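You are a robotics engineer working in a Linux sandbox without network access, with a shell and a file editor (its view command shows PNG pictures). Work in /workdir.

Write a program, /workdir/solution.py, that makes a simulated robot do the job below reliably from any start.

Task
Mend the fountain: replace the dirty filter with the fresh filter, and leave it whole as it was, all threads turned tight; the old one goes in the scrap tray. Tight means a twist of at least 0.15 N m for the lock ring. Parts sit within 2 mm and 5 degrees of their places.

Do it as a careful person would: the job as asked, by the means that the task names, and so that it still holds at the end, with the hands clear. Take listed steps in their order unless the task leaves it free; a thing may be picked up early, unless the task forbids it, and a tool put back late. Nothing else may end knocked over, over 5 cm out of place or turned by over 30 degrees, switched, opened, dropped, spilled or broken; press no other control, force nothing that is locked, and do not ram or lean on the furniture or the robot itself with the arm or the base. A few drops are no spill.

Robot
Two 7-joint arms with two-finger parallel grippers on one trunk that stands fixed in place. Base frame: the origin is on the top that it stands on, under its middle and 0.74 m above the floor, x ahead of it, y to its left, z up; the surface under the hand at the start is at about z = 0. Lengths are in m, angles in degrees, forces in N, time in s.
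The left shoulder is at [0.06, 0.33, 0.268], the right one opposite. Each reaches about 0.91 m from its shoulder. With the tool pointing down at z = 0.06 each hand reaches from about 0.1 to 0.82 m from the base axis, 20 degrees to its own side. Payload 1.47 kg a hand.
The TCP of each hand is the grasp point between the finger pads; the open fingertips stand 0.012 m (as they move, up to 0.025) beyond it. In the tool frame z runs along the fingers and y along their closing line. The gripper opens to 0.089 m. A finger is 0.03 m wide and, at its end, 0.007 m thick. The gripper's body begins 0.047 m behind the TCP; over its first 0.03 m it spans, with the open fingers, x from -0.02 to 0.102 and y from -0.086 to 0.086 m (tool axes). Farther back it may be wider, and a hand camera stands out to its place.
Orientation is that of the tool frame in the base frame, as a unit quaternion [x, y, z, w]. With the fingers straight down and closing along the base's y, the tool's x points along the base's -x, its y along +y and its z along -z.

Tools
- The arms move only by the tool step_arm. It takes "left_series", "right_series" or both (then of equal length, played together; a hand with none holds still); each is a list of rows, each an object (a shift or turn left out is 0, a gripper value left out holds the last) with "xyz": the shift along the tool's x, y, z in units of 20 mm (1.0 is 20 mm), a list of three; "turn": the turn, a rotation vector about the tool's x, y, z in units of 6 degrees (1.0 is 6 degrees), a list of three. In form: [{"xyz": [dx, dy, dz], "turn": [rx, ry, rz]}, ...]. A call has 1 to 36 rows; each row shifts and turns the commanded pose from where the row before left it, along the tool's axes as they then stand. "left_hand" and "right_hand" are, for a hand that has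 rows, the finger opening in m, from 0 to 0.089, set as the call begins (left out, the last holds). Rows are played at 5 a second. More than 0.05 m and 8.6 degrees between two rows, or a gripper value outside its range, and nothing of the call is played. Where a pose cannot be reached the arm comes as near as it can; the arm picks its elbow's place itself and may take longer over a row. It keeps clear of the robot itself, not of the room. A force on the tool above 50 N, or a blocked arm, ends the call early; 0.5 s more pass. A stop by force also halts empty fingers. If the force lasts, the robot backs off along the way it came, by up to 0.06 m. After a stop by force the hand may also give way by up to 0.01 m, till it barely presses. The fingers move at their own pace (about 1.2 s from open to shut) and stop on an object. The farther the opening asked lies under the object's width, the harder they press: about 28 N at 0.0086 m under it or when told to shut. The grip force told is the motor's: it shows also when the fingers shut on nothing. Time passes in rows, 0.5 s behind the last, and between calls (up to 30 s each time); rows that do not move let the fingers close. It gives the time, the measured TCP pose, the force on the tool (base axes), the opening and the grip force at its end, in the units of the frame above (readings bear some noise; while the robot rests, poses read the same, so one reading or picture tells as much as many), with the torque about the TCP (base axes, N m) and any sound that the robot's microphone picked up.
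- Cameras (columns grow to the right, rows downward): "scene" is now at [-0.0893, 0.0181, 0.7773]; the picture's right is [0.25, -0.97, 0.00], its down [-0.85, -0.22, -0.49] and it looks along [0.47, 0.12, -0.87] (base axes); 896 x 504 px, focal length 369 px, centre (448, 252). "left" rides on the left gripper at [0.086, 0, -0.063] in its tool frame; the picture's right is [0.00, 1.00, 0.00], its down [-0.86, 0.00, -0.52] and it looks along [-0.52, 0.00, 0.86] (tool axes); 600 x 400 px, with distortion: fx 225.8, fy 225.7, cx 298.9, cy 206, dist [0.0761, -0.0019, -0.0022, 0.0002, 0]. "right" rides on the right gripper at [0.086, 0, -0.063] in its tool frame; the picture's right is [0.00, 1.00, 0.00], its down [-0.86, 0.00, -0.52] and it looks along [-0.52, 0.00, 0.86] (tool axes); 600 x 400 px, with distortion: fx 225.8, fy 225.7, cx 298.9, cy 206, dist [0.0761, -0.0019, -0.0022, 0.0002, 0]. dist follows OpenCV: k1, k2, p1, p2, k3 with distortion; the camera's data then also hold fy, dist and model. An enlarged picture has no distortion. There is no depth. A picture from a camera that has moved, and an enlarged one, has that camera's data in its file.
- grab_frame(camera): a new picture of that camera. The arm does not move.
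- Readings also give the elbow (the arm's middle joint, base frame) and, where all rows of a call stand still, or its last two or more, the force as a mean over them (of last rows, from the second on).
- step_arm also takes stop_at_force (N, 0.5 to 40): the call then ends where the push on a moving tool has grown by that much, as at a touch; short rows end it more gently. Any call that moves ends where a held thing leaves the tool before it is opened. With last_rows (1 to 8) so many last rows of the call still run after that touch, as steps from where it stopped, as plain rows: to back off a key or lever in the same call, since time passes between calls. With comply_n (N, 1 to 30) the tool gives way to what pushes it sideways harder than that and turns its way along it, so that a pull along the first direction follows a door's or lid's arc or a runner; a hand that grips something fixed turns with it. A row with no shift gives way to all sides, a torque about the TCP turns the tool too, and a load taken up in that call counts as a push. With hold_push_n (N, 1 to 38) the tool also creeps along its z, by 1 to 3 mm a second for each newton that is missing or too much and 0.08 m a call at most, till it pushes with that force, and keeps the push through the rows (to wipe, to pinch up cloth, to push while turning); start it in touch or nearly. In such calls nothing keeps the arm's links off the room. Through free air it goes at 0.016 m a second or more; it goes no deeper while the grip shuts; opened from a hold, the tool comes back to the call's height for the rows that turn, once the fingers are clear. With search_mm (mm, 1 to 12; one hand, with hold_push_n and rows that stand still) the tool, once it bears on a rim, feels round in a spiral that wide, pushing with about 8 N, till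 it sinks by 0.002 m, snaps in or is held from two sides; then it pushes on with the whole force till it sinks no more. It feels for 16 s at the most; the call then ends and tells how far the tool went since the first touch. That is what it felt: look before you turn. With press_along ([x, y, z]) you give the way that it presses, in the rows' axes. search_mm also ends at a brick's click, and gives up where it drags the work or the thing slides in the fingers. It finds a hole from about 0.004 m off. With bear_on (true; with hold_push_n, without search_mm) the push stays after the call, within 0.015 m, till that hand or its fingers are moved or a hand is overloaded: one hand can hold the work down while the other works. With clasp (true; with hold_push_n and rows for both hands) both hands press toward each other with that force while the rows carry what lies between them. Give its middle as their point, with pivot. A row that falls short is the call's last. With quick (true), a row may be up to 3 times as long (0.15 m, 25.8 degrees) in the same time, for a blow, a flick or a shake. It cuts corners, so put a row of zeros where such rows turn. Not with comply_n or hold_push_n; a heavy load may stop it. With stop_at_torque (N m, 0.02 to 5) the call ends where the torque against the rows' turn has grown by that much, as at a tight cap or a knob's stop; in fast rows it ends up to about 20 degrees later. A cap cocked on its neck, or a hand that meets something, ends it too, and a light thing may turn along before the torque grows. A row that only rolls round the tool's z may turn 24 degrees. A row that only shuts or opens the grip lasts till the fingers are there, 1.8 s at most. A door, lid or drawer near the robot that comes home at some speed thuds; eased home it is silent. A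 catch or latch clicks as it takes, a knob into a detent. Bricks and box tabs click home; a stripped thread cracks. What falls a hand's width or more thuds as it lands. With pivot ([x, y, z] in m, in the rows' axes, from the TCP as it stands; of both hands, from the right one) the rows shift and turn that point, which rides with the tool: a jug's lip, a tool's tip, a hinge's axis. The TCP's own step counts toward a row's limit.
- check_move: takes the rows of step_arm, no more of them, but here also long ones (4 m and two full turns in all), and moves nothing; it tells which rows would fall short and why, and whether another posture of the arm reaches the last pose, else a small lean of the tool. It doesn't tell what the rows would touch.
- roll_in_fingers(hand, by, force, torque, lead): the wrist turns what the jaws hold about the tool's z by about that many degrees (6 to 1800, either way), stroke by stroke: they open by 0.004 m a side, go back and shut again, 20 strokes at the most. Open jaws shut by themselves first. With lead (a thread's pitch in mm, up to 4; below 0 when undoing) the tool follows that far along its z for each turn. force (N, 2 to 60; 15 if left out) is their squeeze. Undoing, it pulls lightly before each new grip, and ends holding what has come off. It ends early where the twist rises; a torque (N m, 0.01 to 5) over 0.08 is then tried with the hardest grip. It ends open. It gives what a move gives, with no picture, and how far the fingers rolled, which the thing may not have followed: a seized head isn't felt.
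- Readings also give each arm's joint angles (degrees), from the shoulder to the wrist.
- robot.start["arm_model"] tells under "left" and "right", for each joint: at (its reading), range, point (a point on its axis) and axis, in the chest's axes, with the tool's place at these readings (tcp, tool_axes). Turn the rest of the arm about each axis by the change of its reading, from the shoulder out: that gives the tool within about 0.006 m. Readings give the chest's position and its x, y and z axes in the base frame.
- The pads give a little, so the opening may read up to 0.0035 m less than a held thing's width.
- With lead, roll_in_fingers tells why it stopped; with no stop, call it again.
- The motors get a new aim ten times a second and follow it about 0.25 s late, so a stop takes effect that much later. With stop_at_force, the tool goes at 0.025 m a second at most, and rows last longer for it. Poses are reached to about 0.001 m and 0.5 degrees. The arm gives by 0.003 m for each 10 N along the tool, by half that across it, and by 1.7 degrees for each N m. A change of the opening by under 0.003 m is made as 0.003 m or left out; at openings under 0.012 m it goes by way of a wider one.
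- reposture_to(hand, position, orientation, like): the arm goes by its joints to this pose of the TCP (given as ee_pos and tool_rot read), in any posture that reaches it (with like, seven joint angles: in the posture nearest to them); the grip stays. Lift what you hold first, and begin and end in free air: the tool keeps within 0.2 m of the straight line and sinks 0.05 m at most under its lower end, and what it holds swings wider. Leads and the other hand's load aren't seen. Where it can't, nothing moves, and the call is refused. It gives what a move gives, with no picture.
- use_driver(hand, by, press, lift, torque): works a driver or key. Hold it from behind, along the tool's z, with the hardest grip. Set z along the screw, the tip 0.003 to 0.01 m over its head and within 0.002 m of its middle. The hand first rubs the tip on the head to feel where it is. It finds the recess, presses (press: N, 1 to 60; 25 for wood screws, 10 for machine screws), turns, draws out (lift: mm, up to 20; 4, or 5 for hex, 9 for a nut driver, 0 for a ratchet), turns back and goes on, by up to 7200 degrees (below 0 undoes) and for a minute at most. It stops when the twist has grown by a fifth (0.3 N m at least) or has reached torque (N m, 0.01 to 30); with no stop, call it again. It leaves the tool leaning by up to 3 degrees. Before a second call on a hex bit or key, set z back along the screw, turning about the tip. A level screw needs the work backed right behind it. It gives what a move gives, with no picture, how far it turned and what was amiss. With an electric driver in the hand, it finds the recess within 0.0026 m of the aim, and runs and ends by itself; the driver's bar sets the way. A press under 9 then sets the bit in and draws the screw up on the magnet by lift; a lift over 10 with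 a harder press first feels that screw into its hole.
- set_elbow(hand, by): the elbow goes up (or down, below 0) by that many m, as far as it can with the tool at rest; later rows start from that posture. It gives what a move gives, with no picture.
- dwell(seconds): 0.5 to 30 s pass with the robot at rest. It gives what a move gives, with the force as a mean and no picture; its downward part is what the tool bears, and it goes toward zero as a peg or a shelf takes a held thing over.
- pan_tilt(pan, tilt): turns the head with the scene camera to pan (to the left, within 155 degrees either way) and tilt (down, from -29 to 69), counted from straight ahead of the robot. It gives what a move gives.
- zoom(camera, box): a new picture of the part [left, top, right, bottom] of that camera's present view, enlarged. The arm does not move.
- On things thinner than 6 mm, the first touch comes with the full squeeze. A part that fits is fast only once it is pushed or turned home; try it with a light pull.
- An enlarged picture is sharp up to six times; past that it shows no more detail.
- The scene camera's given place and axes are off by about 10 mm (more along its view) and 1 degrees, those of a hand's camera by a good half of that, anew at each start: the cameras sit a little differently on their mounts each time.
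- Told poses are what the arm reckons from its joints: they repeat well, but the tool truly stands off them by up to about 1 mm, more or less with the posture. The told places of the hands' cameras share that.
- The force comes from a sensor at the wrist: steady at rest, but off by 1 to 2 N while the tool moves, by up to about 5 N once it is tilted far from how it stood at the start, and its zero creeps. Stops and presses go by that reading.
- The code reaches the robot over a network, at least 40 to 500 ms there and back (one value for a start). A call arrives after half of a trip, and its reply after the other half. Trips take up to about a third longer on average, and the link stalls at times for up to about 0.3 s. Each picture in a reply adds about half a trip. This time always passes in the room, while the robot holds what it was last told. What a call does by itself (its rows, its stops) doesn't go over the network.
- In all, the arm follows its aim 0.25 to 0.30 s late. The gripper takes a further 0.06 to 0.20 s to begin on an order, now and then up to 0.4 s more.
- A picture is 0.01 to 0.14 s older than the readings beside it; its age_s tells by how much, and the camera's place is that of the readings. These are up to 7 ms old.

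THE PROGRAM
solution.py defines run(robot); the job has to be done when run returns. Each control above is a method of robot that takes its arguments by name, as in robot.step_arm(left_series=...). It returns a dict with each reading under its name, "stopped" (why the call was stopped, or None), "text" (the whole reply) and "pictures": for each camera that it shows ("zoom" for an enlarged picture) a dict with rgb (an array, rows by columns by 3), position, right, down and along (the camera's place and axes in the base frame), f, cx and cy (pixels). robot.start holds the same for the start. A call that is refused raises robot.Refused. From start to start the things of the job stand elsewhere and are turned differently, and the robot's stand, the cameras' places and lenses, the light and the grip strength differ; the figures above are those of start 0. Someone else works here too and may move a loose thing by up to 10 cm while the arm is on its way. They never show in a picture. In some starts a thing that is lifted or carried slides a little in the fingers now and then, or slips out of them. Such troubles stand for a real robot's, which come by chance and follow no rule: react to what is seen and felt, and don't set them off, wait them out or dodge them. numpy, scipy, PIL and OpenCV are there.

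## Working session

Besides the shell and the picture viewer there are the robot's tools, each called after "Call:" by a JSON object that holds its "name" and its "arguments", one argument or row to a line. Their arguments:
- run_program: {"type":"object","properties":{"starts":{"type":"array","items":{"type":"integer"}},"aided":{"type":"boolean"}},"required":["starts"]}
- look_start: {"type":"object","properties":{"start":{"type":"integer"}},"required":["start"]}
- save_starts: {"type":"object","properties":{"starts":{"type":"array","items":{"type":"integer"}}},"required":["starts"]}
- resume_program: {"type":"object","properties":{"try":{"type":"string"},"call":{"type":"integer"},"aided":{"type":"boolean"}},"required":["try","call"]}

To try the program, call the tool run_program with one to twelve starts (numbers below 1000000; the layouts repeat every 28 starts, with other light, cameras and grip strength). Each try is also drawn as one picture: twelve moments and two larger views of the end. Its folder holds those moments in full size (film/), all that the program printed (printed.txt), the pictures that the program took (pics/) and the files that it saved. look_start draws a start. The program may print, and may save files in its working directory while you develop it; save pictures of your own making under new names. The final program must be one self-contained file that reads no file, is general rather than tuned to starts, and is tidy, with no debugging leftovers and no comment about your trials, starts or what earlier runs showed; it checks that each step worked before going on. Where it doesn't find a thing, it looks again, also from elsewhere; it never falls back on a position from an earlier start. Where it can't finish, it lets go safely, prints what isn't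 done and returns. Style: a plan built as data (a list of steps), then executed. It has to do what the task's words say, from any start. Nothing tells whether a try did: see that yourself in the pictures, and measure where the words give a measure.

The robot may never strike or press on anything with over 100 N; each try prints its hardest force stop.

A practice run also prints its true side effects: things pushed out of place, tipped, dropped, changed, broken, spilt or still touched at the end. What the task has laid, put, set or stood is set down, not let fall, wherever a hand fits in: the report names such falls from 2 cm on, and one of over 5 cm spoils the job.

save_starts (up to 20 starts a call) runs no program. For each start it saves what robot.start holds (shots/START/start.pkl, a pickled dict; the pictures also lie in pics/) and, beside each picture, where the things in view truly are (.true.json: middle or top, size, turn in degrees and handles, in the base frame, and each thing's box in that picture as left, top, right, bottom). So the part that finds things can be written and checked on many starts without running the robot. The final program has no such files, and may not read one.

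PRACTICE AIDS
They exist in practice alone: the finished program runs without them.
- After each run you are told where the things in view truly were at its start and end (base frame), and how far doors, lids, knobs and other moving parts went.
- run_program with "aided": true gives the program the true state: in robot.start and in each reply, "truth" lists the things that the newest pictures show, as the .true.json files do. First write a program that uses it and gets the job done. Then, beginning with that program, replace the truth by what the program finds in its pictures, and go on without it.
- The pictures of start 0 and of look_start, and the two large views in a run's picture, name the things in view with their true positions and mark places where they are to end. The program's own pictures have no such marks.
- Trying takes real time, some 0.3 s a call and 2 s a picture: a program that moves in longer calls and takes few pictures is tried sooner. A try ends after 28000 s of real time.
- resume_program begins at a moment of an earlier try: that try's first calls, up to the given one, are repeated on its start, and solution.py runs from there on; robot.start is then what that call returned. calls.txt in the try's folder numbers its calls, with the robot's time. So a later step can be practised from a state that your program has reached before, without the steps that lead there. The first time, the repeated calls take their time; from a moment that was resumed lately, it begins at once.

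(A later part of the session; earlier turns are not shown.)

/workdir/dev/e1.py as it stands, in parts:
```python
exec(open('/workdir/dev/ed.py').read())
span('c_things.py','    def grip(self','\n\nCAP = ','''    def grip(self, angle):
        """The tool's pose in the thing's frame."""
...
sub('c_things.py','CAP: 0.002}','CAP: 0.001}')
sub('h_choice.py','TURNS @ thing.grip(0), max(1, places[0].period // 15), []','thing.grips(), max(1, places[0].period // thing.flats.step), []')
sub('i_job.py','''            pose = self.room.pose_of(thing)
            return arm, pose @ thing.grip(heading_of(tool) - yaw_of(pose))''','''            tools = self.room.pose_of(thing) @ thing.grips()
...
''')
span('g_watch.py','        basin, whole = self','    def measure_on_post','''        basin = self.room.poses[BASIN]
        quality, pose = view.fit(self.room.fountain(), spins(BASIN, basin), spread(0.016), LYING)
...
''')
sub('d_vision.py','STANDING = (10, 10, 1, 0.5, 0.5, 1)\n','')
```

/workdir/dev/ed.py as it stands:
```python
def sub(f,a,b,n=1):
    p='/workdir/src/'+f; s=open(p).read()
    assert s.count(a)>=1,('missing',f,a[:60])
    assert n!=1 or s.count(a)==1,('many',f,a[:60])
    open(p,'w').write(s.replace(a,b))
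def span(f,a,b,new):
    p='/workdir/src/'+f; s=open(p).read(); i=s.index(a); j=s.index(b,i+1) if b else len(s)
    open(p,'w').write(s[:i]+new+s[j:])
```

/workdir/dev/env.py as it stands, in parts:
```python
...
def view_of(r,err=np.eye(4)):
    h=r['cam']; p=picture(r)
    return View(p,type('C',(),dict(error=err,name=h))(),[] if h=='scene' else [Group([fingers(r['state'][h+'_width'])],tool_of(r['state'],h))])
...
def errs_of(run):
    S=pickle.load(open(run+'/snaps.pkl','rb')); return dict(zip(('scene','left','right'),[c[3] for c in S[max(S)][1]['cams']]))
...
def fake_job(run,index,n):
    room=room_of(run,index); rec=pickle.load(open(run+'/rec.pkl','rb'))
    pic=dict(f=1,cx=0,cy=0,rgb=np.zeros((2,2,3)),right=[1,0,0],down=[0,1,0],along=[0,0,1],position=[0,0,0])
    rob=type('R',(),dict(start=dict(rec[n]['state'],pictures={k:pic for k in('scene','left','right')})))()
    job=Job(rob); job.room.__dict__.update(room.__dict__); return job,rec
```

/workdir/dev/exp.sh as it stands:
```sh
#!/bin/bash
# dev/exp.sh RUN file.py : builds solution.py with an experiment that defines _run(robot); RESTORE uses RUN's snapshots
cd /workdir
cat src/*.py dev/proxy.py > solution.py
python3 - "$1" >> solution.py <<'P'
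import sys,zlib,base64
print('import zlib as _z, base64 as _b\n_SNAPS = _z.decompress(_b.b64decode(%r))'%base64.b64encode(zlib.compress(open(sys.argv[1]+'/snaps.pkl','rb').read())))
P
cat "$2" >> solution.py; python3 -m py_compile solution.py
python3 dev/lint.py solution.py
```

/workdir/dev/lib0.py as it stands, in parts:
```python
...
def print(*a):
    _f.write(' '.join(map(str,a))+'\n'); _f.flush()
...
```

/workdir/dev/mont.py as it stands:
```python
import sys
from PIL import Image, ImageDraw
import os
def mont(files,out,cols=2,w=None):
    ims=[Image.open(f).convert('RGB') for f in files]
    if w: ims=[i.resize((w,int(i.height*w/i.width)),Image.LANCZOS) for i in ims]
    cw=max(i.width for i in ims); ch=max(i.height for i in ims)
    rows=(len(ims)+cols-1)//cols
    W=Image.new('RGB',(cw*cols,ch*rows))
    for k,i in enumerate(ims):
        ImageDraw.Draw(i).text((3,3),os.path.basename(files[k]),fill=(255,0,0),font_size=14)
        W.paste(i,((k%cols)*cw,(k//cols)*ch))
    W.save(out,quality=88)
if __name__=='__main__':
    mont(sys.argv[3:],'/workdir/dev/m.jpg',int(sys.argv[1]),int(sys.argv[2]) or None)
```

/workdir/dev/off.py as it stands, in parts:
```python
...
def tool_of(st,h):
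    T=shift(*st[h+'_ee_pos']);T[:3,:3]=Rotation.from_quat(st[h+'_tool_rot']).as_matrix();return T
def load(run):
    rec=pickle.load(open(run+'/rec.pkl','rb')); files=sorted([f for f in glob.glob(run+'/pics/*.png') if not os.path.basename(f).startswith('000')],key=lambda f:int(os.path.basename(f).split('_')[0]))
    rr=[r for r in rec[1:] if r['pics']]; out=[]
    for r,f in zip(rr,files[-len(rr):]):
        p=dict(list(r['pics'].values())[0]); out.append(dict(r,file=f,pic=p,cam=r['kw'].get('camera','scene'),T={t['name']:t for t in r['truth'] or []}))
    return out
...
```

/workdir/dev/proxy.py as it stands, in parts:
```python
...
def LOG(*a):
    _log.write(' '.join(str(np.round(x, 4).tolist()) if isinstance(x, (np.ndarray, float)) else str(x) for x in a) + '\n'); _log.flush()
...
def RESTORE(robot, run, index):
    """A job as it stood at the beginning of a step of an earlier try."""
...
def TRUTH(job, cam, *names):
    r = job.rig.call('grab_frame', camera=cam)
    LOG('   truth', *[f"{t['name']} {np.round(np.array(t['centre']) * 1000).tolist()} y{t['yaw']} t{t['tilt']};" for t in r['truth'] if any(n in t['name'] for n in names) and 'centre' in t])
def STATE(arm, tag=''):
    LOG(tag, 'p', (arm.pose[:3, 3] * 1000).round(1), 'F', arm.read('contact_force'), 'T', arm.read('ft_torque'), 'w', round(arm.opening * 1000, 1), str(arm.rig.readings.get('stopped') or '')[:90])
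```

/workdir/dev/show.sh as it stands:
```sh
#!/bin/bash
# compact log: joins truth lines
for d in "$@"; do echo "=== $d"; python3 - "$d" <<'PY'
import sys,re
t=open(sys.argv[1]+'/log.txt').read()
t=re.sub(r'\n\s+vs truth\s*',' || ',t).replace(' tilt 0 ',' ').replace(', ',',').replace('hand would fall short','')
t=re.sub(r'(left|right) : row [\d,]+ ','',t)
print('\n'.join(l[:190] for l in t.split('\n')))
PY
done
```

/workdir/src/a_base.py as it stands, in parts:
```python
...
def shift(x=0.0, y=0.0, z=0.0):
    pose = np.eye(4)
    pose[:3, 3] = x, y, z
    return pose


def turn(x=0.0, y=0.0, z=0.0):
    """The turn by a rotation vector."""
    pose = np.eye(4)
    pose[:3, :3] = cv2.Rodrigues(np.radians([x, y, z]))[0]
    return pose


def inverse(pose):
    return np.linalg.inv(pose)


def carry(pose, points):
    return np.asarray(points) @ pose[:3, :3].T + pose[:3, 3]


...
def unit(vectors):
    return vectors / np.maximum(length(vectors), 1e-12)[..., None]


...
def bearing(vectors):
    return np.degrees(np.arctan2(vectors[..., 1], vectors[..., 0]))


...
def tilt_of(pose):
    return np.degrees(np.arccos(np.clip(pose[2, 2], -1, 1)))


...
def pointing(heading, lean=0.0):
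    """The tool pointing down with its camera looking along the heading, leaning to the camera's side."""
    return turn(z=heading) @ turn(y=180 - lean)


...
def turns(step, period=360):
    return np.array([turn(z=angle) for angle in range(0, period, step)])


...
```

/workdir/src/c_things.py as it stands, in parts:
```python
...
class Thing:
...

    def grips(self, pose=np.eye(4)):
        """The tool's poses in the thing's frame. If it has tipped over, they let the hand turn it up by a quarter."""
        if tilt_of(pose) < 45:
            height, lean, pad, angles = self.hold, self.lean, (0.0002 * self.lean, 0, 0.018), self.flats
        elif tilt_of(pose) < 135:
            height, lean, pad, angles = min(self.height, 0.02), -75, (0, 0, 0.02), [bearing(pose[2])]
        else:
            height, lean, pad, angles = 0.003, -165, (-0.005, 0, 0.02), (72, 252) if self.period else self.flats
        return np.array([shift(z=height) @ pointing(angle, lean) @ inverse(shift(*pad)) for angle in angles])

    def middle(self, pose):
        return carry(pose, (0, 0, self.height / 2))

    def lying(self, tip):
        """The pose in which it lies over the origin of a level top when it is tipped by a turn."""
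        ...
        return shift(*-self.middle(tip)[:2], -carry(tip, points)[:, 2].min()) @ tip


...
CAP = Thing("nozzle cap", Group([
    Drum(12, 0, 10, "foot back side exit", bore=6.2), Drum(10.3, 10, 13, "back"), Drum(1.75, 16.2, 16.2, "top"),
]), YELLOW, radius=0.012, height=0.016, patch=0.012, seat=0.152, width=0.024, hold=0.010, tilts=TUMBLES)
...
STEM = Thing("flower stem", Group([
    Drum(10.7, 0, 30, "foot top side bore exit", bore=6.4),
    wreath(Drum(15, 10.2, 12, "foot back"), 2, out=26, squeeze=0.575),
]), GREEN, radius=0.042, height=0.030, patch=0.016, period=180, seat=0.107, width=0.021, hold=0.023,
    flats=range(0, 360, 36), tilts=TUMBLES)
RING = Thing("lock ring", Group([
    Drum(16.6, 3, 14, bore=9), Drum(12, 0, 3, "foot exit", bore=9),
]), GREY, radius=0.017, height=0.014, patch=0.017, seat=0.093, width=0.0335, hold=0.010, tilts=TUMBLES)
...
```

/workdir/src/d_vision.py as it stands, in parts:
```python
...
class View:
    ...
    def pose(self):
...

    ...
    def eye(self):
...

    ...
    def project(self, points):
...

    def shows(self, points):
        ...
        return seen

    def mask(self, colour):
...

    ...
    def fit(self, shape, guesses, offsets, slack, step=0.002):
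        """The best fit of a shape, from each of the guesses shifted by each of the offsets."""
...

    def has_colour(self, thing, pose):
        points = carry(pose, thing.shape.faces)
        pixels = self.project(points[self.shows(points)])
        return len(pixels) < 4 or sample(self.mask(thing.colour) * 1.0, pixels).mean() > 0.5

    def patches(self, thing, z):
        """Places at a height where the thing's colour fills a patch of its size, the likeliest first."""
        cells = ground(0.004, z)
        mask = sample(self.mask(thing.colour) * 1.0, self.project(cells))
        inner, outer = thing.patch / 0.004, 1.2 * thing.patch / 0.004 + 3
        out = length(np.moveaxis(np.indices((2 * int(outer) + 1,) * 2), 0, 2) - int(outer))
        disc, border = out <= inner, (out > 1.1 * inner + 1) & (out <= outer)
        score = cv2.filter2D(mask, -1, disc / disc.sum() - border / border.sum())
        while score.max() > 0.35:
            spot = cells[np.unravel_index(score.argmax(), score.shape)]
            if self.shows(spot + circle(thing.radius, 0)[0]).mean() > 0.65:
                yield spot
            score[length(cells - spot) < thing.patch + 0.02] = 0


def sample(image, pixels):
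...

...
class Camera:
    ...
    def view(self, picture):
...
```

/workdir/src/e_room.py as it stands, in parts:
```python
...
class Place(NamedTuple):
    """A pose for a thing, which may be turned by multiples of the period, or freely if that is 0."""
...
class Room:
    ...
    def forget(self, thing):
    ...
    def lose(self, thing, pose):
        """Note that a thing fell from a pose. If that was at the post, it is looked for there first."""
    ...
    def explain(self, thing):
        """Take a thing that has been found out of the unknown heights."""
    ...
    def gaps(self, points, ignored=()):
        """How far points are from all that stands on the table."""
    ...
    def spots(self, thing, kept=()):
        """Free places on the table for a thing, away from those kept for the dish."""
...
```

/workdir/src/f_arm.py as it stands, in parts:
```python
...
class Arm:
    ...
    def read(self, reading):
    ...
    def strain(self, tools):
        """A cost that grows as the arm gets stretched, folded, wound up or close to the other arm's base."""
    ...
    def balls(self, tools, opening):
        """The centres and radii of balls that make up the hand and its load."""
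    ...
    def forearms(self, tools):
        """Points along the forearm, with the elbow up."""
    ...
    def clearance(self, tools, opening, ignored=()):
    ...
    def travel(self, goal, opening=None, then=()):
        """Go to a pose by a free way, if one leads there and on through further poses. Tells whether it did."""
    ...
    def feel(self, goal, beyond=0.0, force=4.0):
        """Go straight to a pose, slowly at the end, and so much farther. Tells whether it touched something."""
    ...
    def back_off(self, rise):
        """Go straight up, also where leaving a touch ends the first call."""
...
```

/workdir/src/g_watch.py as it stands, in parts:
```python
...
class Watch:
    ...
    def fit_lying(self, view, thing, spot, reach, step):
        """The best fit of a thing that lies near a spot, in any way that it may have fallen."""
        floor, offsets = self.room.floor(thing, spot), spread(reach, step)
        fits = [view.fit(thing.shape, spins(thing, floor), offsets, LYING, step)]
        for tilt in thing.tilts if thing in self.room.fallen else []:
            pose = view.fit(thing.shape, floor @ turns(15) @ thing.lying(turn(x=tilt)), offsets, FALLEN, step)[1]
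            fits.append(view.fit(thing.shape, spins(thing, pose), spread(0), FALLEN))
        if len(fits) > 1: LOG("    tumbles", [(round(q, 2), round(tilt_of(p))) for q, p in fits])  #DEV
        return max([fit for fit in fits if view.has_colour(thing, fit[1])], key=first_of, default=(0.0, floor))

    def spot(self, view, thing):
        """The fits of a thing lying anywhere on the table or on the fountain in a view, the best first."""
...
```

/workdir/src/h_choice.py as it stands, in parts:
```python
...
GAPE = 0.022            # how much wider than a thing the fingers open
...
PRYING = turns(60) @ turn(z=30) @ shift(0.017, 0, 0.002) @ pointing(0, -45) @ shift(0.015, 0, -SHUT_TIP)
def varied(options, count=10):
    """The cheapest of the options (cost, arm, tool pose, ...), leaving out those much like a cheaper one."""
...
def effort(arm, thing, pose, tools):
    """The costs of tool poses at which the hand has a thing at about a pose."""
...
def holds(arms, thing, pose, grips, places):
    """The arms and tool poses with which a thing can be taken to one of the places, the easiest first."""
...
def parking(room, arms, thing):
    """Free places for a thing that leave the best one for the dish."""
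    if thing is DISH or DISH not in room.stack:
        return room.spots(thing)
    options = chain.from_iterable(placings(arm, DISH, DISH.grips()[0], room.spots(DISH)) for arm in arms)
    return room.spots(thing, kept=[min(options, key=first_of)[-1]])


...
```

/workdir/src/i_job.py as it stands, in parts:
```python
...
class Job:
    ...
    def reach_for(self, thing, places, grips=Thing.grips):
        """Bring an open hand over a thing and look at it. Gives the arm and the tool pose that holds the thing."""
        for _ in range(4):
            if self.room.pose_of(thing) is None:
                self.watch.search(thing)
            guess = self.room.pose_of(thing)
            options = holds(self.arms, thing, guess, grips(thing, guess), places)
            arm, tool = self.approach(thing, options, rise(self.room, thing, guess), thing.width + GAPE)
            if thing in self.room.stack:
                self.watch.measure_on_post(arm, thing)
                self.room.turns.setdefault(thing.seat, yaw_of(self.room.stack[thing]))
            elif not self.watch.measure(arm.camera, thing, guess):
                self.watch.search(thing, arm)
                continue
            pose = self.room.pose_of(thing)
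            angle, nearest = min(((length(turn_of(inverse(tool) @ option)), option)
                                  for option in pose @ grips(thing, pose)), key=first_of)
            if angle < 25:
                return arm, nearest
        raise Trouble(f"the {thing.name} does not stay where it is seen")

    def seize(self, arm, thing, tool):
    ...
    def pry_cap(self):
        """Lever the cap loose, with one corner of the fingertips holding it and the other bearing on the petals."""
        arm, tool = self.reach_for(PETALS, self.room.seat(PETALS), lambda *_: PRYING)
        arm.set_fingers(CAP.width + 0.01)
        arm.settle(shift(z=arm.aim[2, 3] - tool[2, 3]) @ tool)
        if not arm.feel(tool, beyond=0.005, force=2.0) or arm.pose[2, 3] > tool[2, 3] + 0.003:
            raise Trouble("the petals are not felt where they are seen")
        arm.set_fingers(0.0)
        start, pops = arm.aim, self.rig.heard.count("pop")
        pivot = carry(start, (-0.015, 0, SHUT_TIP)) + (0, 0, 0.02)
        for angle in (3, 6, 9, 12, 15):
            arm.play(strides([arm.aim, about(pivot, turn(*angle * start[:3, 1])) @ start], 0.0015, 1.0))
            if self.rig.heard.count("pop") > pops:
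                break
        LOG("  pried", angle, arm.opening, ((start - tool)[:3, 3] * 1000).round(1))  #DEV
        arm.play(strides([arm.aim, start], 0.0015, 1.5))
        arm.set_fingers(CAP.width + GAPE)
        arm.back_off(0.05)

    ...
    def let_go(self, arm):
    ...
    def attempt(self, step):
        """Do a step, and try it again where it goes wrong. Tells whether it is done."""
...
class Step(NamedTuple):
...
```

View /workdir/dev/m.jpg

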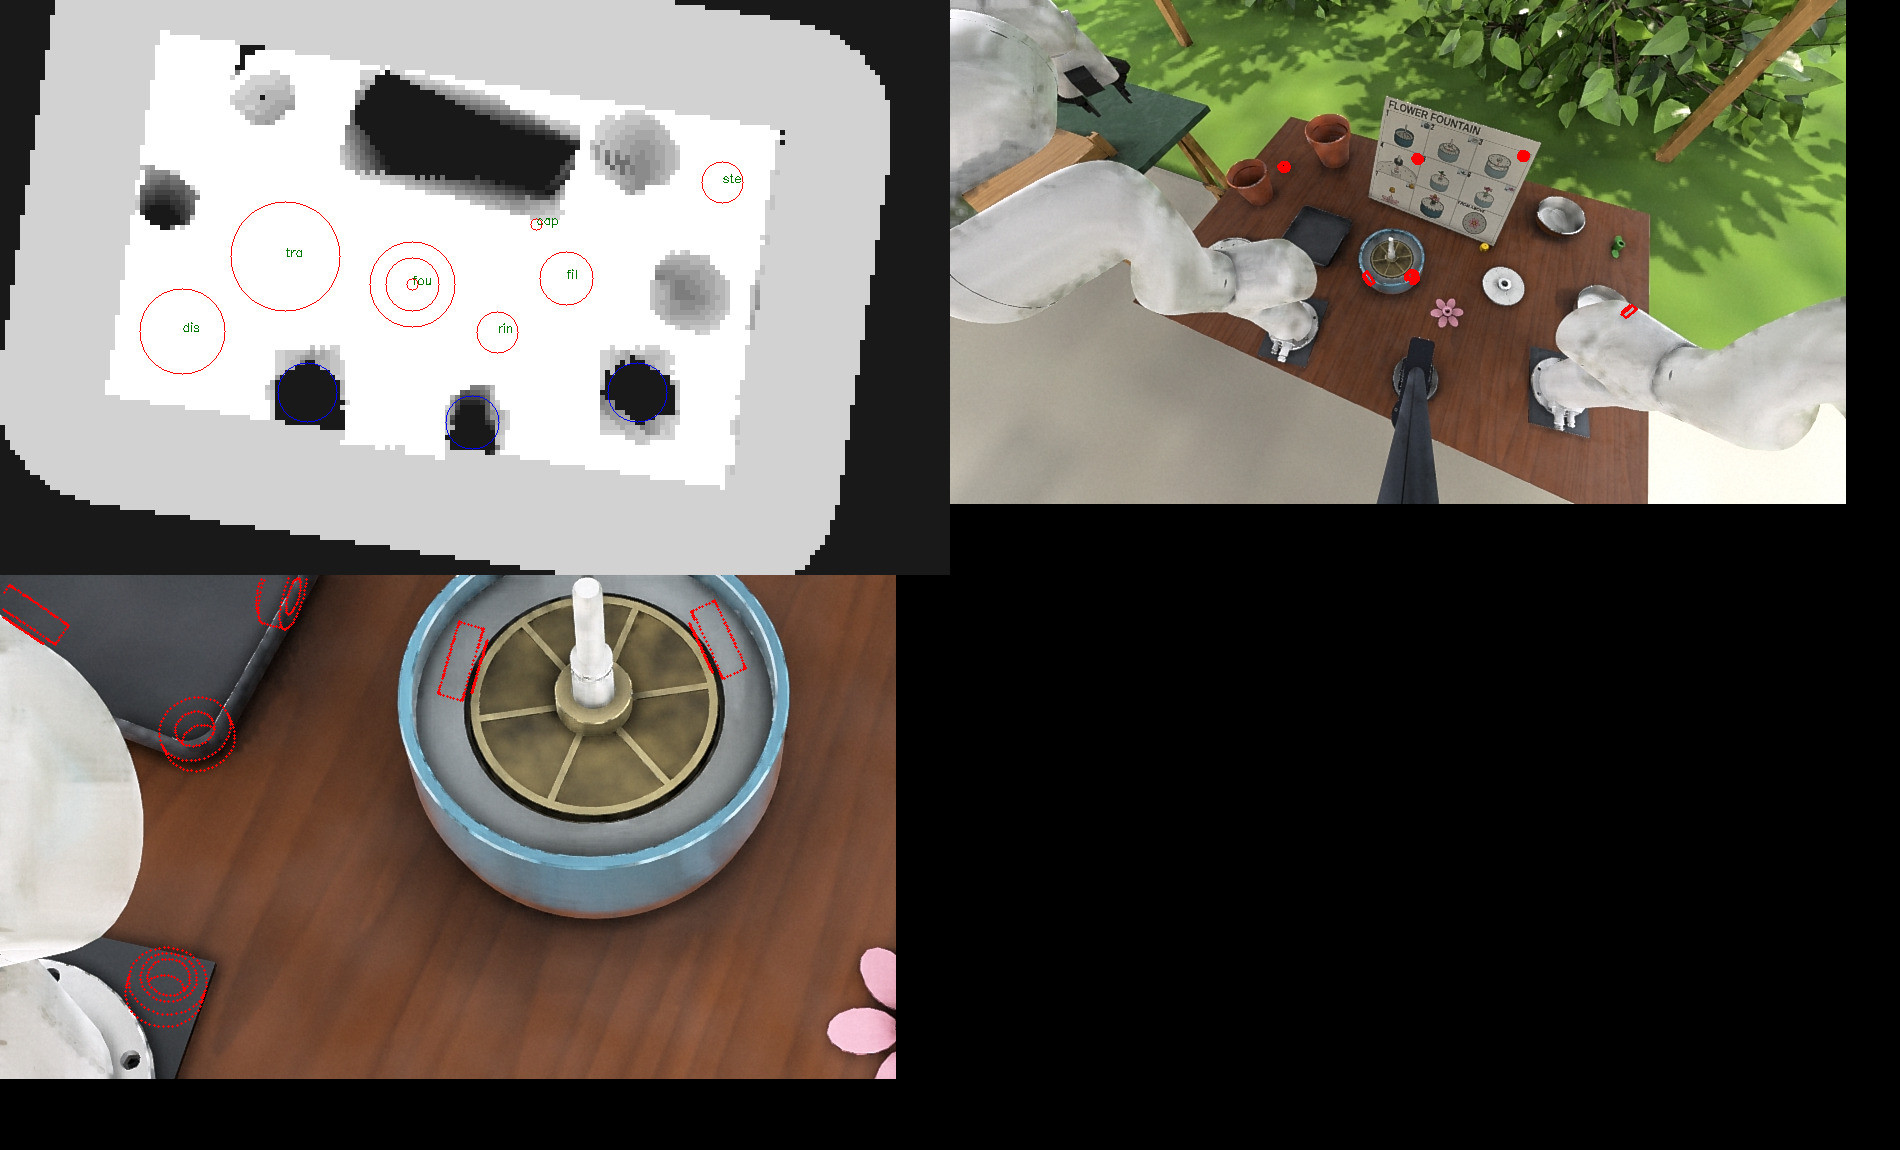

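```bash
cd /workdir && python3 - <<'P'
import sys; sys.path.insert(0,'dev')
from ed import *
span('c_things.py','    def grips(self','    def middle(','''    def grips(self, pose=np.eye(4)):
        """Sets of tool poses in the thing's frame, the best set first, for the thing as it lies."""
        def gripping(height, lean, pad, headings):
            return np.array([shift(z=height) @ pointing(heading, lean) @ inverse(shift(*pad)) for heading in headings])

        if tilt_of(pose) > 135:
            return [gripping(0.003, -165, (-0.005, 0, 0.02), (72, 252) if self.period else self.flats)]
        if tilt_of(pose) > 45:
            return [gripping(min(self.height, 0.02), -75, (0, 0, 0.02), [bearing(pose[2])])]
        if self.lean:
            return [gripping(self.hold, self.lean, (0.006, 0, 0.018), self.flats)]
        return [gripping(self.hold, lean, (0.0004 * lean, 0, 0.018), self.flats) for lean in (0, -22, 22)]

''')
sub('i_job.py','''            options = holds(self.arms, thing, guess, grips(thing, guess), places)
''','''            sets = grips(thing, guess)[:1] if thing in self.room.stack else grips(thing, guess)
            options = chain.from_iterable(holds(self.arms, thing, guess, each, places) for each in sets)
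''')
sub('i_job.py','for option in pose @ grips(thing, pose))','for option in pose @ np.concatenate(grips(thing, pose)))')
sub('i_job.py','lambda *_: PRYING','lambda *_: [PRYING]')
sub('h_choice.py','DISH.grips()[0]','DISH.grips()[0][0]')
sub('g_watch.py','''        return max([fit for fit in fits if view.has_colour(thing, fit[1])], key=first_of, default=(0.0, floor))''','''        return max([fit for fit in fits if view.confirms(thing, fit[1])], key=first_of, default=(0.0, floor))''')
sub('g_watch.py','has_colour','confirms',2)
span('d_vision.py','    def has_colour','    def patches','''    def confirms(self, thing, pose):
        """Whether the thing's colour is at a pose. Seen edge-on, a thing looks like any strip."""
        points = carry(pose, thing.shape.faces)
        pixels = self.project(points[self.shows(points)])
        coloured = len(pixels) < 4 or sample(self.mask(thing.colour) * 1.0, pixels).mean() > 0.5
        return coloured and abs(unit(self.eye - pose[:3, 3]) @ pose[:3, 2]) > 0.25

''')
P
cat > dev/t.py <<'P'
exec(open('/workdir/dev/env.py').read())
base='runs/035_start15'; job,_=fake_job(base,10,195); room=job.room; E=errs_of(base)
R={r['n']:r for r in load('runs/038_start15')}
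P=room.poses[CAP]=shift(.397,-.127,room.table); room.lose(RING,shift(1,1))
for g in CAP.grips(P):
    holds(job.arms,CAP,P,g,room.spots(CAP)); print(carry(g[0],[(-.015,0,.025),(.015,0,.025)])*1000)
for n in (52,):
    r=R[n]; v=view_of(r,E[r['cam']]); v.camera.arm=None
    for q,P in job.watch.spot(v,RING): print(n,q,P[:3,3])
P=room.poses[RING]=shift(.569,.574,room.table)@RING.lying(turn(x=180))
holds(job.arms,RING,P,RING.grips(P)[0],room.spots(RING))
P
python3 dev/t.py
```

```text
  holds nozzle cap [('l', inf, 0)] 0
[[ 15.   0.   3.]
 [-15.   0.   3.]]
  holds nozzle cap [('l', inf, 0)] 0
[[  3.13   0.     1.19]
 [-24.69   0.    12.43]]
  holds nozzle cap [('l', inf, 0)] 0
[[24.69  0.   12.43]
 [-3.13  0.    1.19]]
    tumbles [(0.37, 0), (0.34, 93), (0.47, 159), (0.26, 179)]
    tumbles [(0.49, 0), (0.4, 94), (0.45, 165), (0.4, 176)]
    tumbles [(0.15, 0), (0.13, 92), (0.15, 159), (0.15, 178)]
    tumbles [(0.2, 0), (0.42, 84), (0.25, 157), (0.21, 178)]
    tumbles [(0.18, 0), (0.74, 102), (0.27, 163), (0.19, 178)]
    tumbles [(0.18, 0), (0.69, 83), (0.22, 158), (0.25, 176)]
52 0.48772873913452464 [ 0.56  0.57 -0.  ]
52 0.47332634350682107 [0.7  0.13 0.02]
52 0.266342298998917 [0.23 0.06 0.07]
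52 0.25084647119403003 [ 0.27 -0.5   0.02]
52 0.2504371719545422 [0.21 0.16 0.07]
52 0.0 [ 0.8  -0.22 -0.  ]
  holds lock ring [('l', 4.9, 165)] 15
```

```bash
cd /workdir && cat > dev/t.py <<'P'
exec(open('/workdir/dev/env.py').read())
base='runs/035_start15'; job,_=fake_job(base,10,195); room=job.room; E=errs_of(base)
P=room.poses[CAP]=shift(.397,-.127,room.table); room.lose(RING,shift(1,1)); room.explain(CAP)
i=int((.397+.3)*100); j=int((-.127+.95)*100)
print((room.heights[i-2:i+14,j-8:j+9][::-1,::-1]*100).astype(int))
for g in CAP.grips(P):
  for arm in job.arms:
    T=P@g; c,r=arm.balls(T,CAP.width+GAPE); gp=(room.gaps(c,[CAP])-r)
    print(arm.name,'gap',(gp.min(1)*1000).astype(int),'\n ball',gp.argmin(1),'\n cl',(arm.clearance(T,.046,[CAP])*1000).astype(int),'\n strain',arm.strain(T).round(1))
P
python3 dev/t.py
```

```text
[[28 28 28 28 28 28 28 28 28 28 28 28 28 28 20 16  0]
 [28 28 28 28 28 28 28 28 28 28 28 28 28 22 18 20  0]
 [28 28 28 28 28 28 28 28 28 28 28 28 28 20 22  0  0]
 [28 28 28 28 28 28 28 28 28 28 28 28 22 22 24  0  0]
 [28 26 28 28 28 28 28 28 28 28 28 24 24 26  0  0  0]
 [22 22 24 24 26 26 28 28 28 28 26 26 26 10  0  0  0]
 [18 18 20 20 22 22 24 24 26 26 28 28 14  8  0  0  0]
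 [12 14 16 16 18 18 12 20 22 22 22 16 10  4  0  0  0]
 [10  8 10 12 12 12  0  0  0  0  8 10  6  0  0  0  0]
 [ 6  8  8 10 10  0  0  0  0  0  0  0  4  0  0  0  0]
 [ 0  0  0  6  0  0  0  0  0  0  0  0  2  2  0  0  0]
 [ 0  0  0  0  0  0  0  0  0  0  0  0  0  0  0  0  0]
 [ 0  0  0  0  0  0  0  0  0  0  0  0  0  0  0  0  0]
 [ 0  0  0  0  0  0  0  0  0  0  0  0  0  0  0  0  0]
 [ 0  0  0  0  0  0  0  0  0  0  0  0  0  0  0  0  0]
 [ 0  0  0  0  0  0  0  0  0  0  0  0  0  0  0  0  0]]
left gap [ -1  -1  -3 -13 -16 -14 -16 -14 -16 -17 -27 -28 -28 -28 -28 -28 -25 -14 -16 -14 -16 -17 -14  -4] 
 ball [ 1  1 10 10 10 10 10 10 10 10  4  4  4  4  3  4  4  7  7  7  7  7  7  7] 
 cl [ -1  -1  -3 -13 -16 -14 -16 -14 -16 -17 -27 -28 -28 -28 -28 -28 -25 -14 -16 -14 -16 -17 -14  -4] 
 strain [0.5 0.3 0.2 0.1 0.1 0.  0.  0.  0.  0.  0.  0.  0.  0.1 0.1 0.2 0.3 0.6 1.  1.8 inf inf 1.6 0.9]
right gap [ -1  -1  -3 -13 -16 -14 -16 -14 -16 -17 -27 -28 -28 -28 -28 -28 -25 -14 -16 -14 -16 -17 -14  -4] 
 ball [ 1  1 10 10 10 10 10 10 10 10  4  4  4  4  3  4  4  7  7  7  7  7  7  7] 
 cl [ -1  -1  -3 -13 -16 -14 -16 -14 -16 -17 -27 -28 -28 -28 -28 -28 -25 -14 -16 -14 -16 -17 -14  -4] 
 strain [1.2 2.1 inf inf 1.3 0.8 0.4 0.2 0.1 0.1 0.  0.  0.  0.  0.  0.  0.  0.  0.  0.1 0.1 0.2 0.4 0.7]
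left gap [-60 -60 -56 -41 -25 -19 -20 -22 -19 -13 -25 -28 -28 -24 -26 -19  -7 -18 -21 -19 -20 -37 -54 -59] 
 ball [ 2  2  2  2  1 10 10 10 10  4  4  4  4  4  4  4  7  7  7  7  7  2  2  2] 
 cl [-60 -60 -56 -41 -25 -19 -20 -22 -19 -13 -25 -28 -28 -24 -26 -19  -7 -18 -21 -19 -20 -37 -54 -59] 
 strain [0.8 0.5 0.2 0.1 0.1 0.  0.  0.  0.  0.  0.  0.  0.  0.1 0.1 0.3 0.5 0.9 1.5 2.3 inf inf 2.2 1.4]
right gap [-60 -60 -56 -41 -25 -19 -20 -22 -19 -13 -25 -28 -28 -24 -26 -19  -7 -18 -21 -19 -20 -37 -54 -59] 
 ball [ 2  2  2  2  1 10 10 10 10  4  4  4  4  4  4  4  7  7  7  7  7  2  2  2] 
 cl [-60 -60 -56 -41 -25 -19 -20 -22 -19 -13 -25 -28 -28 -24 -26 -19  -7 -18 -21 -19 -20 -37 -54 -59] 
 strain [1.5 inf inf inf 1.6 1.  0.6 0.4 0.2 0.1 0.1 0.1 0.1 0.1 0.2 0.1 0.1 0.1 0.1 0.1 0.2 0.3 0.6 1. ]
left gap [ 10   9   6   0  -7 -18 -21 -19 -20 -37 -54 -59 -60 -60 -56 -41 -28 -19 -20 -22 -19  -8  -2   3] 
 ball [ 8  8  9  9 10 10 10 10 10  2  2  2  2  2  2  2  4  7  7  7  7  7  6  6] 
 cl [ 10   9   6   0  -7 -18 -21 -19 -20 -37 -54 -59 -60 -60 -56 -41 -28 -19 -20 -22 -19  -8  -2   3] 
 strain [0.4 0.2 0.1 0.1 0.1 0.2 0.3 0.4 0.4 0.4 0.3 0.2 0.2 0.1 0.1 0.1 0.2 0.4 0.8 1.5 inf inf 1.4 0.7]
right gap [ 10   9   6   0  -7 -18 -21 -19 -20 -37 -54 -59 -60 -60 -56 -41 -28 -19 -20 -22 -19  -8  -2   3] 
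 ball [ 8  8  9  9 10 10 10 10 10  2  2  2  2  2  2  2  4  7  7  7  7  7  6  6] 
 cl [ 10   9   6   0  -7 -18 -21 -19 -20 -37 -54 -59 -60 -60 -56 -41 -28 -19 -20 -22 -19  -8  -2   3] 
 strain [1.  1.9 inf 2.1 1.1 0.5 0.3 0.1 0.1 0.  0.  0.  0.  0.  0.  0.  0.  0.  0.  0.  0.1 0.1 0.2 0.5]
```

```bash
cd /workdir && python3 - <<'P'
import sys; sys.path.insert(0,'dev')
from ed import *
sub('c_things.py',"        return [gripping(self.hold, lean, (0.0004 * lean, 0, 0.018), self.flats) for lean in (0, -22, 22)]",
"""        pads = {0: (0, 0, 0.018), -22: (-0.008, 0, 0.02), 22: (0.008, 0, 0.02)}
        return [gripping(self.hold, lean, pad, self.flats) for lean, pad in pads.items()]""")
P
cat > dev/x.py <<'P'
def _run(robot):
    job = RESTORE(robot, None, 10); room = job.room
    for thing in (CAP, RING, STEM):
        LOG('==== tip', thing.name)
        pose = room.poses[thing]
        arm, tool = job.reach_for(thing, [Place(pose)], lambda t, p: t.grips(p)[2:])
        job.seize(arm, thing, tool); arm.back_off(0.06); room.forget(thing)
        opts = []
        for place in room.spots(thing):
            tools = place.pose @ shift(z=0.04) @ turns(15) @ pointing(0, -80)
            opts += zip(place.cost + effort(arm, thing, place.pose, tools), repeat(arm), tools)
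        for _, tool in varied(opts):
            if arm.travel(shift(z=0.05) @ tool, then=[tool]): break
        else: return LOG('no way')
        arm.feel(tool, beyond=0.03, force=3.0); P = arm.load_pose; STATE(arm); job.let_go(arm); room.lose(thing, P)
        TRUTH(job, 'scene', thing.name)
        LOG('==== park', thing.name, PROXY.n, job.attempt(Step('park', Job.park, [thing])))
        TRUTH(job, 'scene', thing.name)
P
dev/exp.sh runs/035_start15 dev/x.py
```

```text
(no output)
```

Call:
{"name": "resume_program", "arguments": {
  "try": "035_start15",
  "call": 195,
  "aided": true
}}

```text
start 15: the program crashed; ended at 698 s after 92 calls; force stops 0; side effects: ff lock is still touched; picture: runs/039_start15/film.png
truly, at the start (base frame, m): fountain basin middle [0.276, 0.12, 0.077], turned -128.0 degrees; drinking dish middle [0.276, 0.12, 0.078], turned -128.0 degrees; fresh filter middle [0.287, -0.188, 0.008], turned -94.0 degrees; flower stem middle [0.276, 0.12, 0.119], turned -128.0 degrees; petal ring middle [0.276, 0.12, 0.141], turned -128.0 degrees; lock ring middle [0.276, 0.12, 0.097], turned -128.0 degrees; nozzle cap middle [0.276, 0.12, 0.157], turned -128.0 degrees; scrap top [0.327, 0.368, 0.001], turned -99.0 degrees; fountain leaflet middle [0.551, 0.028, 0.13], turned -103.0 degrees; scrap tray middle [0.327, 0.368, 0.008], turned -99.0 degrees; clay flowerpot middle [0.44, 0.604, 0.05], turned -99.0 degrees
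truly, at the end (base frame, m): 
park: the nozzle cap does not come to rest where it should
park: the nozzle cap does not come to rest where it should
park: the nozzle cap does not come to rest where it should
park: the nozzle cap does not come to rest where it should
park: the nozzle cap does not come to rest where it should
Traceback (most recent call last):
  File "solution.py", line 1590, in run
    try: _run(PROXY)
         ~~~~^^^^^^^
  File "solution.py", line 1638, in _run
    if arm.travel(shift(z=0.05) @ tool, then=[tool]): break
       ~~~~~~~~~~^^^^^^^^^^^^^^^^^^^^^^^^^^^^^^^^^^^
  File "solution.py", line 861, in travel
    self.move(route[first:first + 4], opening)
    ~~~~~~~~~^^^^^^^^^^^^^^^^^^^^^^^^^^^^^^^^^
  File "solution.py", line 849, in move
    raise Trouble(f"the {self.name} arm did not get through")
<run_path>.Trouble: the left arm did not get through
```

```bash
cd /workdir && dev/show.sh runs/039_start15
```

```text
=== runs/039_start15
==== tip nozzle cap
  holds nozzle cap [('l',1.7,45)] 28
  measure nozzle cap 0.92 0 || [0.2,0.4,1.2]  [7]
  seized 0.0239 [0.4,0.4,-0.3] [0.3,-0.3,0.5]
 p [360.3,-20.0,36.5] F [0.5,-0.4,1.1] T [-0.03,0.12,0.14] w 23.9 stopped in row 17 (left hand): the force on the tool changed by as much as was asked; the 
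   truth nozzle cap [342.0,-29.0,9.0] y-44.0 t90;
    tumbles [(0.69,0),(0.57,91),(0.62,160),(0.62,178)]
    tumbles [(0.29,0),(0.64,91),(0.35,160),(0.27,180)]
    tumbles [(0.18,0),(0.74,88),(0.32,160),(0.26,179)]
    tumbles [(0.26,0),(0.69,90),(0.26,160),(0.16,180)]
  search nozzle cap scene 0.69
    tumbles [(0.5,0),(0.53,87),(0.62,156),(0.35,175)]
  measure nozzle cap 0.62 156 || [0.2,-3.2,-2.6]  tilt 90 [24]
  holds nozzle cap [('l',5.9,102)] 11
    tumbles [(0.37,0),(0.63,90),(0.63,155),(0.38,175)]
  measure nozzle cap 0.63 155 || [-3.2,-1.7,-2.1]  tilt 90 [28]
  holds nozzle cap [('l',5.0,25)] 10
    tumbles [(0.5,0),(0.74,90),(0.49,160),(0.54,173)]
  measure nozzle cap 0.74 90 || [0.7,0.0,0.8]  tilt 90 [31]
  holds nozzle cap [('l',7.2,-134)] 2
    tumbles [(0.44,0),(0.86,89),(0.47,160),(0.4,175)]
  measure nozzle cap 0.86 89 || [0.6,0.8,1.0]  tilt 90 [35]
  seized 0.0236 [0.3,-0.3,0.2] [0.1,-0.2,0.2]
  load left nozzle cap 0.83 0.85 [0.2,-0.0,0.2] [0.0,-0.1,0.0] || [-1.0,-0.8,1.4]  tilt 1 [42]
  set down True [-0.0,0.3,10.6] [0.39,0.01,-0.0022]
TROUBLE [44] the nozzle cap does not come to rest where it should pop
  load left nozzle cap 0.84 0.82 [0.0,0.2,0.1] [0.0,-0.0,0.1] || [-0.6,-0.3,1.2]  tilt 2 [50]
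  set down True [-0.6,0.2,10.0] [0.39,0.01,-0.0022]
TROUBLE [52] the nozzle cap does not come to rest where it should pop
  load left nozzle cap 0.84 0.85 [-0.0,-0.0,0.0] [0.0,-0.0,0.0] || [-1.0,-0.2,1.0]  tilt 1 [58]
  set down True [0.4,-0.1,10.6] [0.39,0.01,-0.0022]
TROUBLE [60] the nozzle cap does not come to rest where it should pop
  load left nozzle cap 0.84 0.85 [0.1,-0.0,0.1] [0.0,-0.0,0.0] || [-0.5,0.0,1.1]  tilt 2 [66]
  set down True [-0.3,-0.3,9.7] [0.39,0.01,-0.0022]
TROUBLE [68] the nozzle cap does not come to rest where it should pop
  load left nozzle cap 0.88 0.84 [0.0,-0.2,0.0] [-0.0,-0.0,-0.0] || [-0.1,0.2,0.3]  tilt 2 [74]
  set down True [0.1,-0.7,9.6] [0.39,-0.02,-0.0022]
TROUBLE [76] the nozzle cap does not come to rest where it should pop
==== park nozzle cap 19 False
   truth nozzle cap [389.0,-21.0,104.0] y-105.0 t2;
==== tip lock ring
  holds lock ring [('l',1.8,-105)] 15
  HEARD thud [82]
  measure lock ring 0.78 0 || (old) [0.5,0.7,1.0]  [84]
  seized 0.0327 [0.1,-0.4,-0.4] [0.1,-0.2,0.8]
  STOPPED [92] stopped in row 17 (left hand): the arm was blocked (forearm on something outside); the commanded pose is now the measured one
Traceback (most recent call last):
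  File "solution.py",line 1590,in run
    try: _run(PROXY)
         ~~~~^^^^^^^
  File "solution.py",line 1638,in _run
    if arm.travel(shift(z=0.05) @ tool,then=[tool]): break
       ~~~~~~~~~~^^^^^^^^^^^^^^^^^^^^^^^^^^^^^^^^^^^
  File "solution.py",line 861,in travel
    self.move(route[first:first + 4],opening)
    ~~~~~~~~~^^^^^^^^^^^^^^^^^^^^^^^^^^^^^^^^^
  File "solution.py",line 849,in move
    raise Trouble(f"the {self.name} arm did not get through")
<run_path>.Trouble: the left arm did not get through

real 141 cpu 10 {'check_move': [14,7.5],'step_arm': [53,105.7],'zoom': [11,7.2],'set_elbow': [1,2.7],'grab_frame': [13,8.9]}
```

```bash
cd /workdir && ls runs/039_start15/film | tail -3; python3 - <<'P'
import pickle
rec=pickle.load(open('/workdir/runs/039_start15/rec.pkl','rb'))
for n in (14,15,16,43,44,90,91,92): r=rec[n]; print(n,r['name'],{k[5:]:v for k,v in r['state'].items() if k.startswith('left') and k[5:] in('ee_pos','joint angles','elbow','tool_rot')})
P
python3 dev/mont.py 2 896 $(ls runs/039_start15/film/* | sed -n '6p;12p')
```

```text
09_671s.png
10_671s.png
11_698s.png
14 set_elbow {'ee_pos': [0.3451, -0.0285, 0.1699], 'tool_rot': [0.884, -0.088, 0.456, 0.046], 'joint angles': [-1.0, -16.3, 62.4, 147.6, -83.5, 27.0, 127.4], 'elbow': [0.002, 0.282, 0.5561]}
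15 step_arm {'ee_pos': [0.36, -0.0203, 0.0877], 'tool_rot': [0.74, 0.199, 0.62, -0.168], 'joint angles': [39.3, 50.4, 46.4, 113.9, -88.0, 116.7, 159.1], 'elbow': [0.228, 0.1429, 0.427]}
16 step_arm {'ee_pos': [0.3603, -0.02, 0.0365], 'tool_rot': [0.742, 0.199, 0.618, -0.168], 'joint angles': [41.7, 57.7, 43.1, 110.5, -90.6, 116.1, 162.6], 'elbow': [0.2371, 0.1249, 0.3921]}
43 step_arm {'ee_pos': [0.3735, -0.0006, 0.0538], 'tool_rot': [0.768, 0.204, 0.586, -0.161], 'joint angles': [81.5, 37.8, -6.7, 118.9, -67.1, 79.0, 155.4], 'elbow': [0.0989, 0.1131, 0.4681]}
44 step_arm {'ee_pos': [0.373, 0.0, 0.0294], 'tool_rot': [0.765, 0.204, 0.589, -0.161], 'joint angles': [81.5, 42.0, -6.6, 117.0, -67.3, 78.4, 157.7], 'elbow': [0.1011, 0.099, 0.451]}
90 step_arm {'ee_pos': [0.5106, 0.4614, 0.0886], 'tool_rot': [0.778, 0.598, -0.151, 0.116], 'joint angles': [22.5, 31.8, -52.6, 111.6, 42.8, 72.2, 23.7], 'elbow': [0.244, 0.2993, 0.5001]}
91 check_move {'ee_pos': [0.5106, 0.4614, 0.0886], 'tool_rot': [0.778, 0.598, -0.151, 0.116], 'joint angles': [22.5, 31.8, -52.6, 111.6, 42.8, 72.2, 23.7], 'elbow': [0.244, 0.2993, 0.5001]}
92 step_arm {'ee_pos': [0.5702, 0.5742, 0.0913], 'tool_rot': [0.626, 0.493, 0.485, -0.36], 'joint angles': [64.4, 94.5, -70.9, 127.1, 36.3, 10.0, 73.1], 'elbow': [0.23, 0.089, 0.228]}
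```

View /workdir/dev/m.jpg

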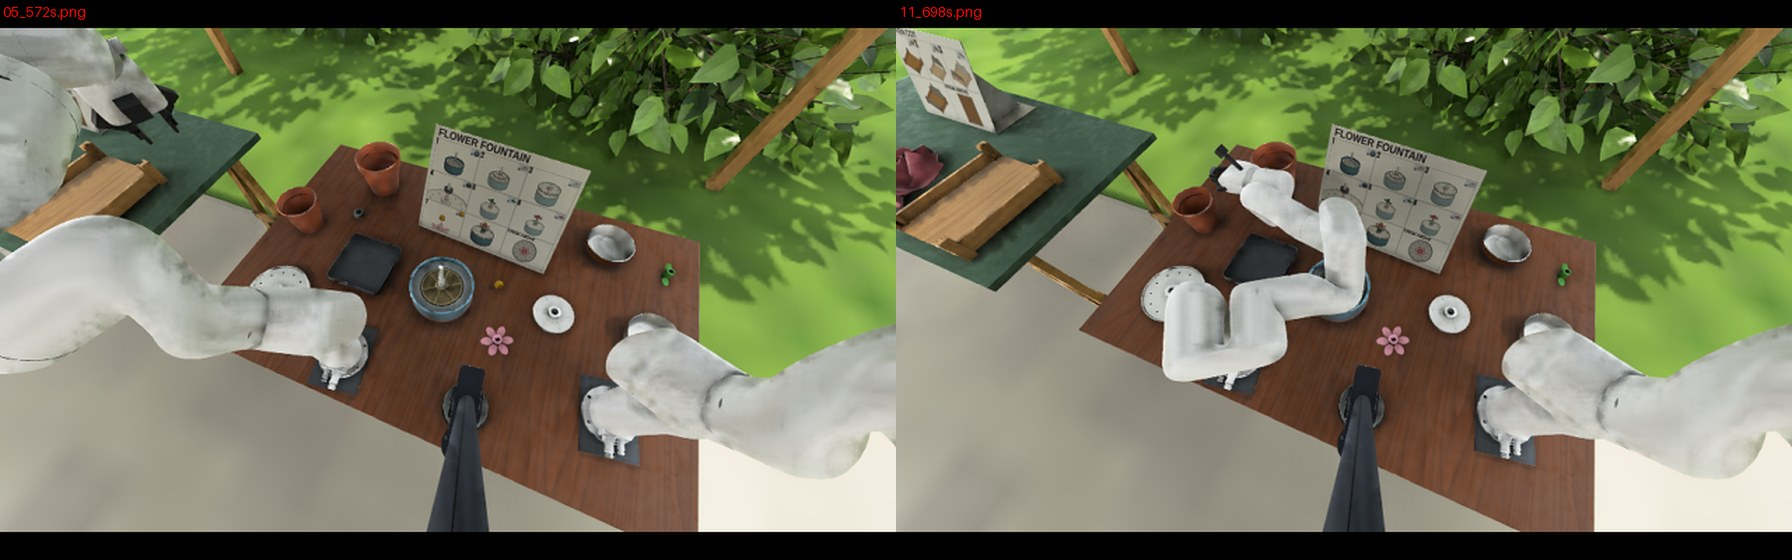

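```bash
cd /workdir && cat > dev/t.py <<'P'
exec(open('/workdir/dev/env.py').read())
job,_=fake_job('runs/035_start15',10,195); D=[]
print([ (j['range']) for j in pickle.load(open('shots/0/start.pkl','rb'))['arm_model']['left']['joints']])
for run in sorted(glob.glob('runs/03[3589]*')):
    for r in pickle.load(open(run+'/rec.pkl','rb'))[1:]:
        if r['name']!='step_arm': continue
        for arm in job.arms:
            if arm.name+'_series' in r['kw']:
                T=tool_of(r['state'],arm.name); F=arm.forearms(T); b=np.degrees(np.arccos(unit(F[-1]-F[0])@T[:3,2]))
                D.append((b,r['state'][arm.name+'_joint angles'][5],F[0,2]-r['state'][arm.name+'_elbow'][2],int(run[5:8]),r['state'][arm.name+'_joint angles'][4]))
D=np.array(D)
for lo in range(0,150,10):
    m=(D[:,0]>=lo)&(D[:,0]<lo+10)
    if m.any(): print(lo,m.sum(),(D[m,3]<38).sum(),'j6',np.percentile(D[m,1],[0,10,50,90,100]),'drop',np.percentile(D[m,2],[50,90,100]))
P
python3 dev/t.py
```

```text
Traceback (most recent call last):
  File "/workdir/dev/t.py", line 3, in <module>
    print([ (j['range']) for j in pickle.load(open('shots/0/start.pkl','rb'))['arm_model']['left']['joints']])
                                  ~~~~~~~~~~~~~~~~~~~~~~~~~~~~~~~~~~~~~~~~~~~~~~~~~~~~~~~~~~~~~~~~^^^^^^^^^^
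KeyError: 'joints'
```

```bash
cd /workdir && sed -i "s/^print(\[ (j.*/print(str(pickle.load(open('shots\/0\/start.pkl','rb'))['arm_model']['left'])[:900])/" dev/t.py && python3 dev/t.py
```

```text
{'at': [68.49, -40.62, -34.11, 109.85, -22.23, 104.44, -144.48], 'range': [[-175.0, 175.0], [-116.0, 118.0], [-175.0, 175.0], [-3.0, 181.0], [-175.0, 175.0], [-95.0, 178.0], [-175.0, 175.0]], 'point': [[0.06, 0.33, 0.0], [0.06, 0.33, 0.0], [-0.0099, 0.5075, 0.2224], [0.0295, 0.4876, 0.2507], [0.302, 0.3292, 0.4056], [0.302, 0.3292, 0.4056], [0.364, 0.2852, 0.3086]], 'axis': [[0.0, 0.0, -1.0], [0.9304, 0.3666, 0.0], [0.2387, -0.6057, -0.759], [0.6142, 0.6996, -0.3651], [-0.7885, 0.5622, -0.2493], [0.5803, 0.8144, 0.0013], [-0.0007, -0.0011, 1.0]], 'slides': [False, False, False, False, False, False, False], 'tcp': [0.3641, 0.2854, 0.1588], 'tool_axes': [[-1.0, -0.0009, -0.0007], [-0.0009, 1.0, 0.0011], [0.0007, 0.0011, -1.0]]}
10 30 29 j6 [-27.7  -16.78  11.25  17.    19.4 ] drop [0.   0.01 0.02]
20 21 19 j6 [-56.3  17.9  20.7  29.5  29.9] drop [0.   0.   0.02]
30 136 135 j6 [18.4 21.1 24.8 29.5 81.8] drop [0.   0.01 0.27]
40 191 178 j6 [ 0.5 30.2 34.8 46.1 97.4] drop [0.   0.05 0.28]
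50 705 682 j6 [ 37.5   40.7   46.    52.56 105.8 ] drop [0.   0.03 0.29]
60 464 452 j6 [-86.9  48.9  55.3  61.6  90.7] drop [0.01 0.05 0.24]
70 931 915 j6 [-85.7  60.2  64.6  70.  119.6] drop [0.   0.02 0.18]
80 332 308 j6 [-94.7   68.6   73.8   80.89 116.1 ] drop [0.   0.02 0.11]
90 123 116 j6 [-94.5  78.1  81.   86.4 116.7] drop [0.   0.07 0.19]
100 162 161 j6 [ 83.5   88.31  91.55  93.7  166.6 ] drop [0.   0.02 0.35]
110 9 7 j6 [ 98.3   98.54 100.7  115.32 165.4 ] drop [0.   0.09 0.35]
120 2 2 j6 [114.1  114.43 115.75 117.07 117.4 ] drop [0.02 0.03 0.04]
```

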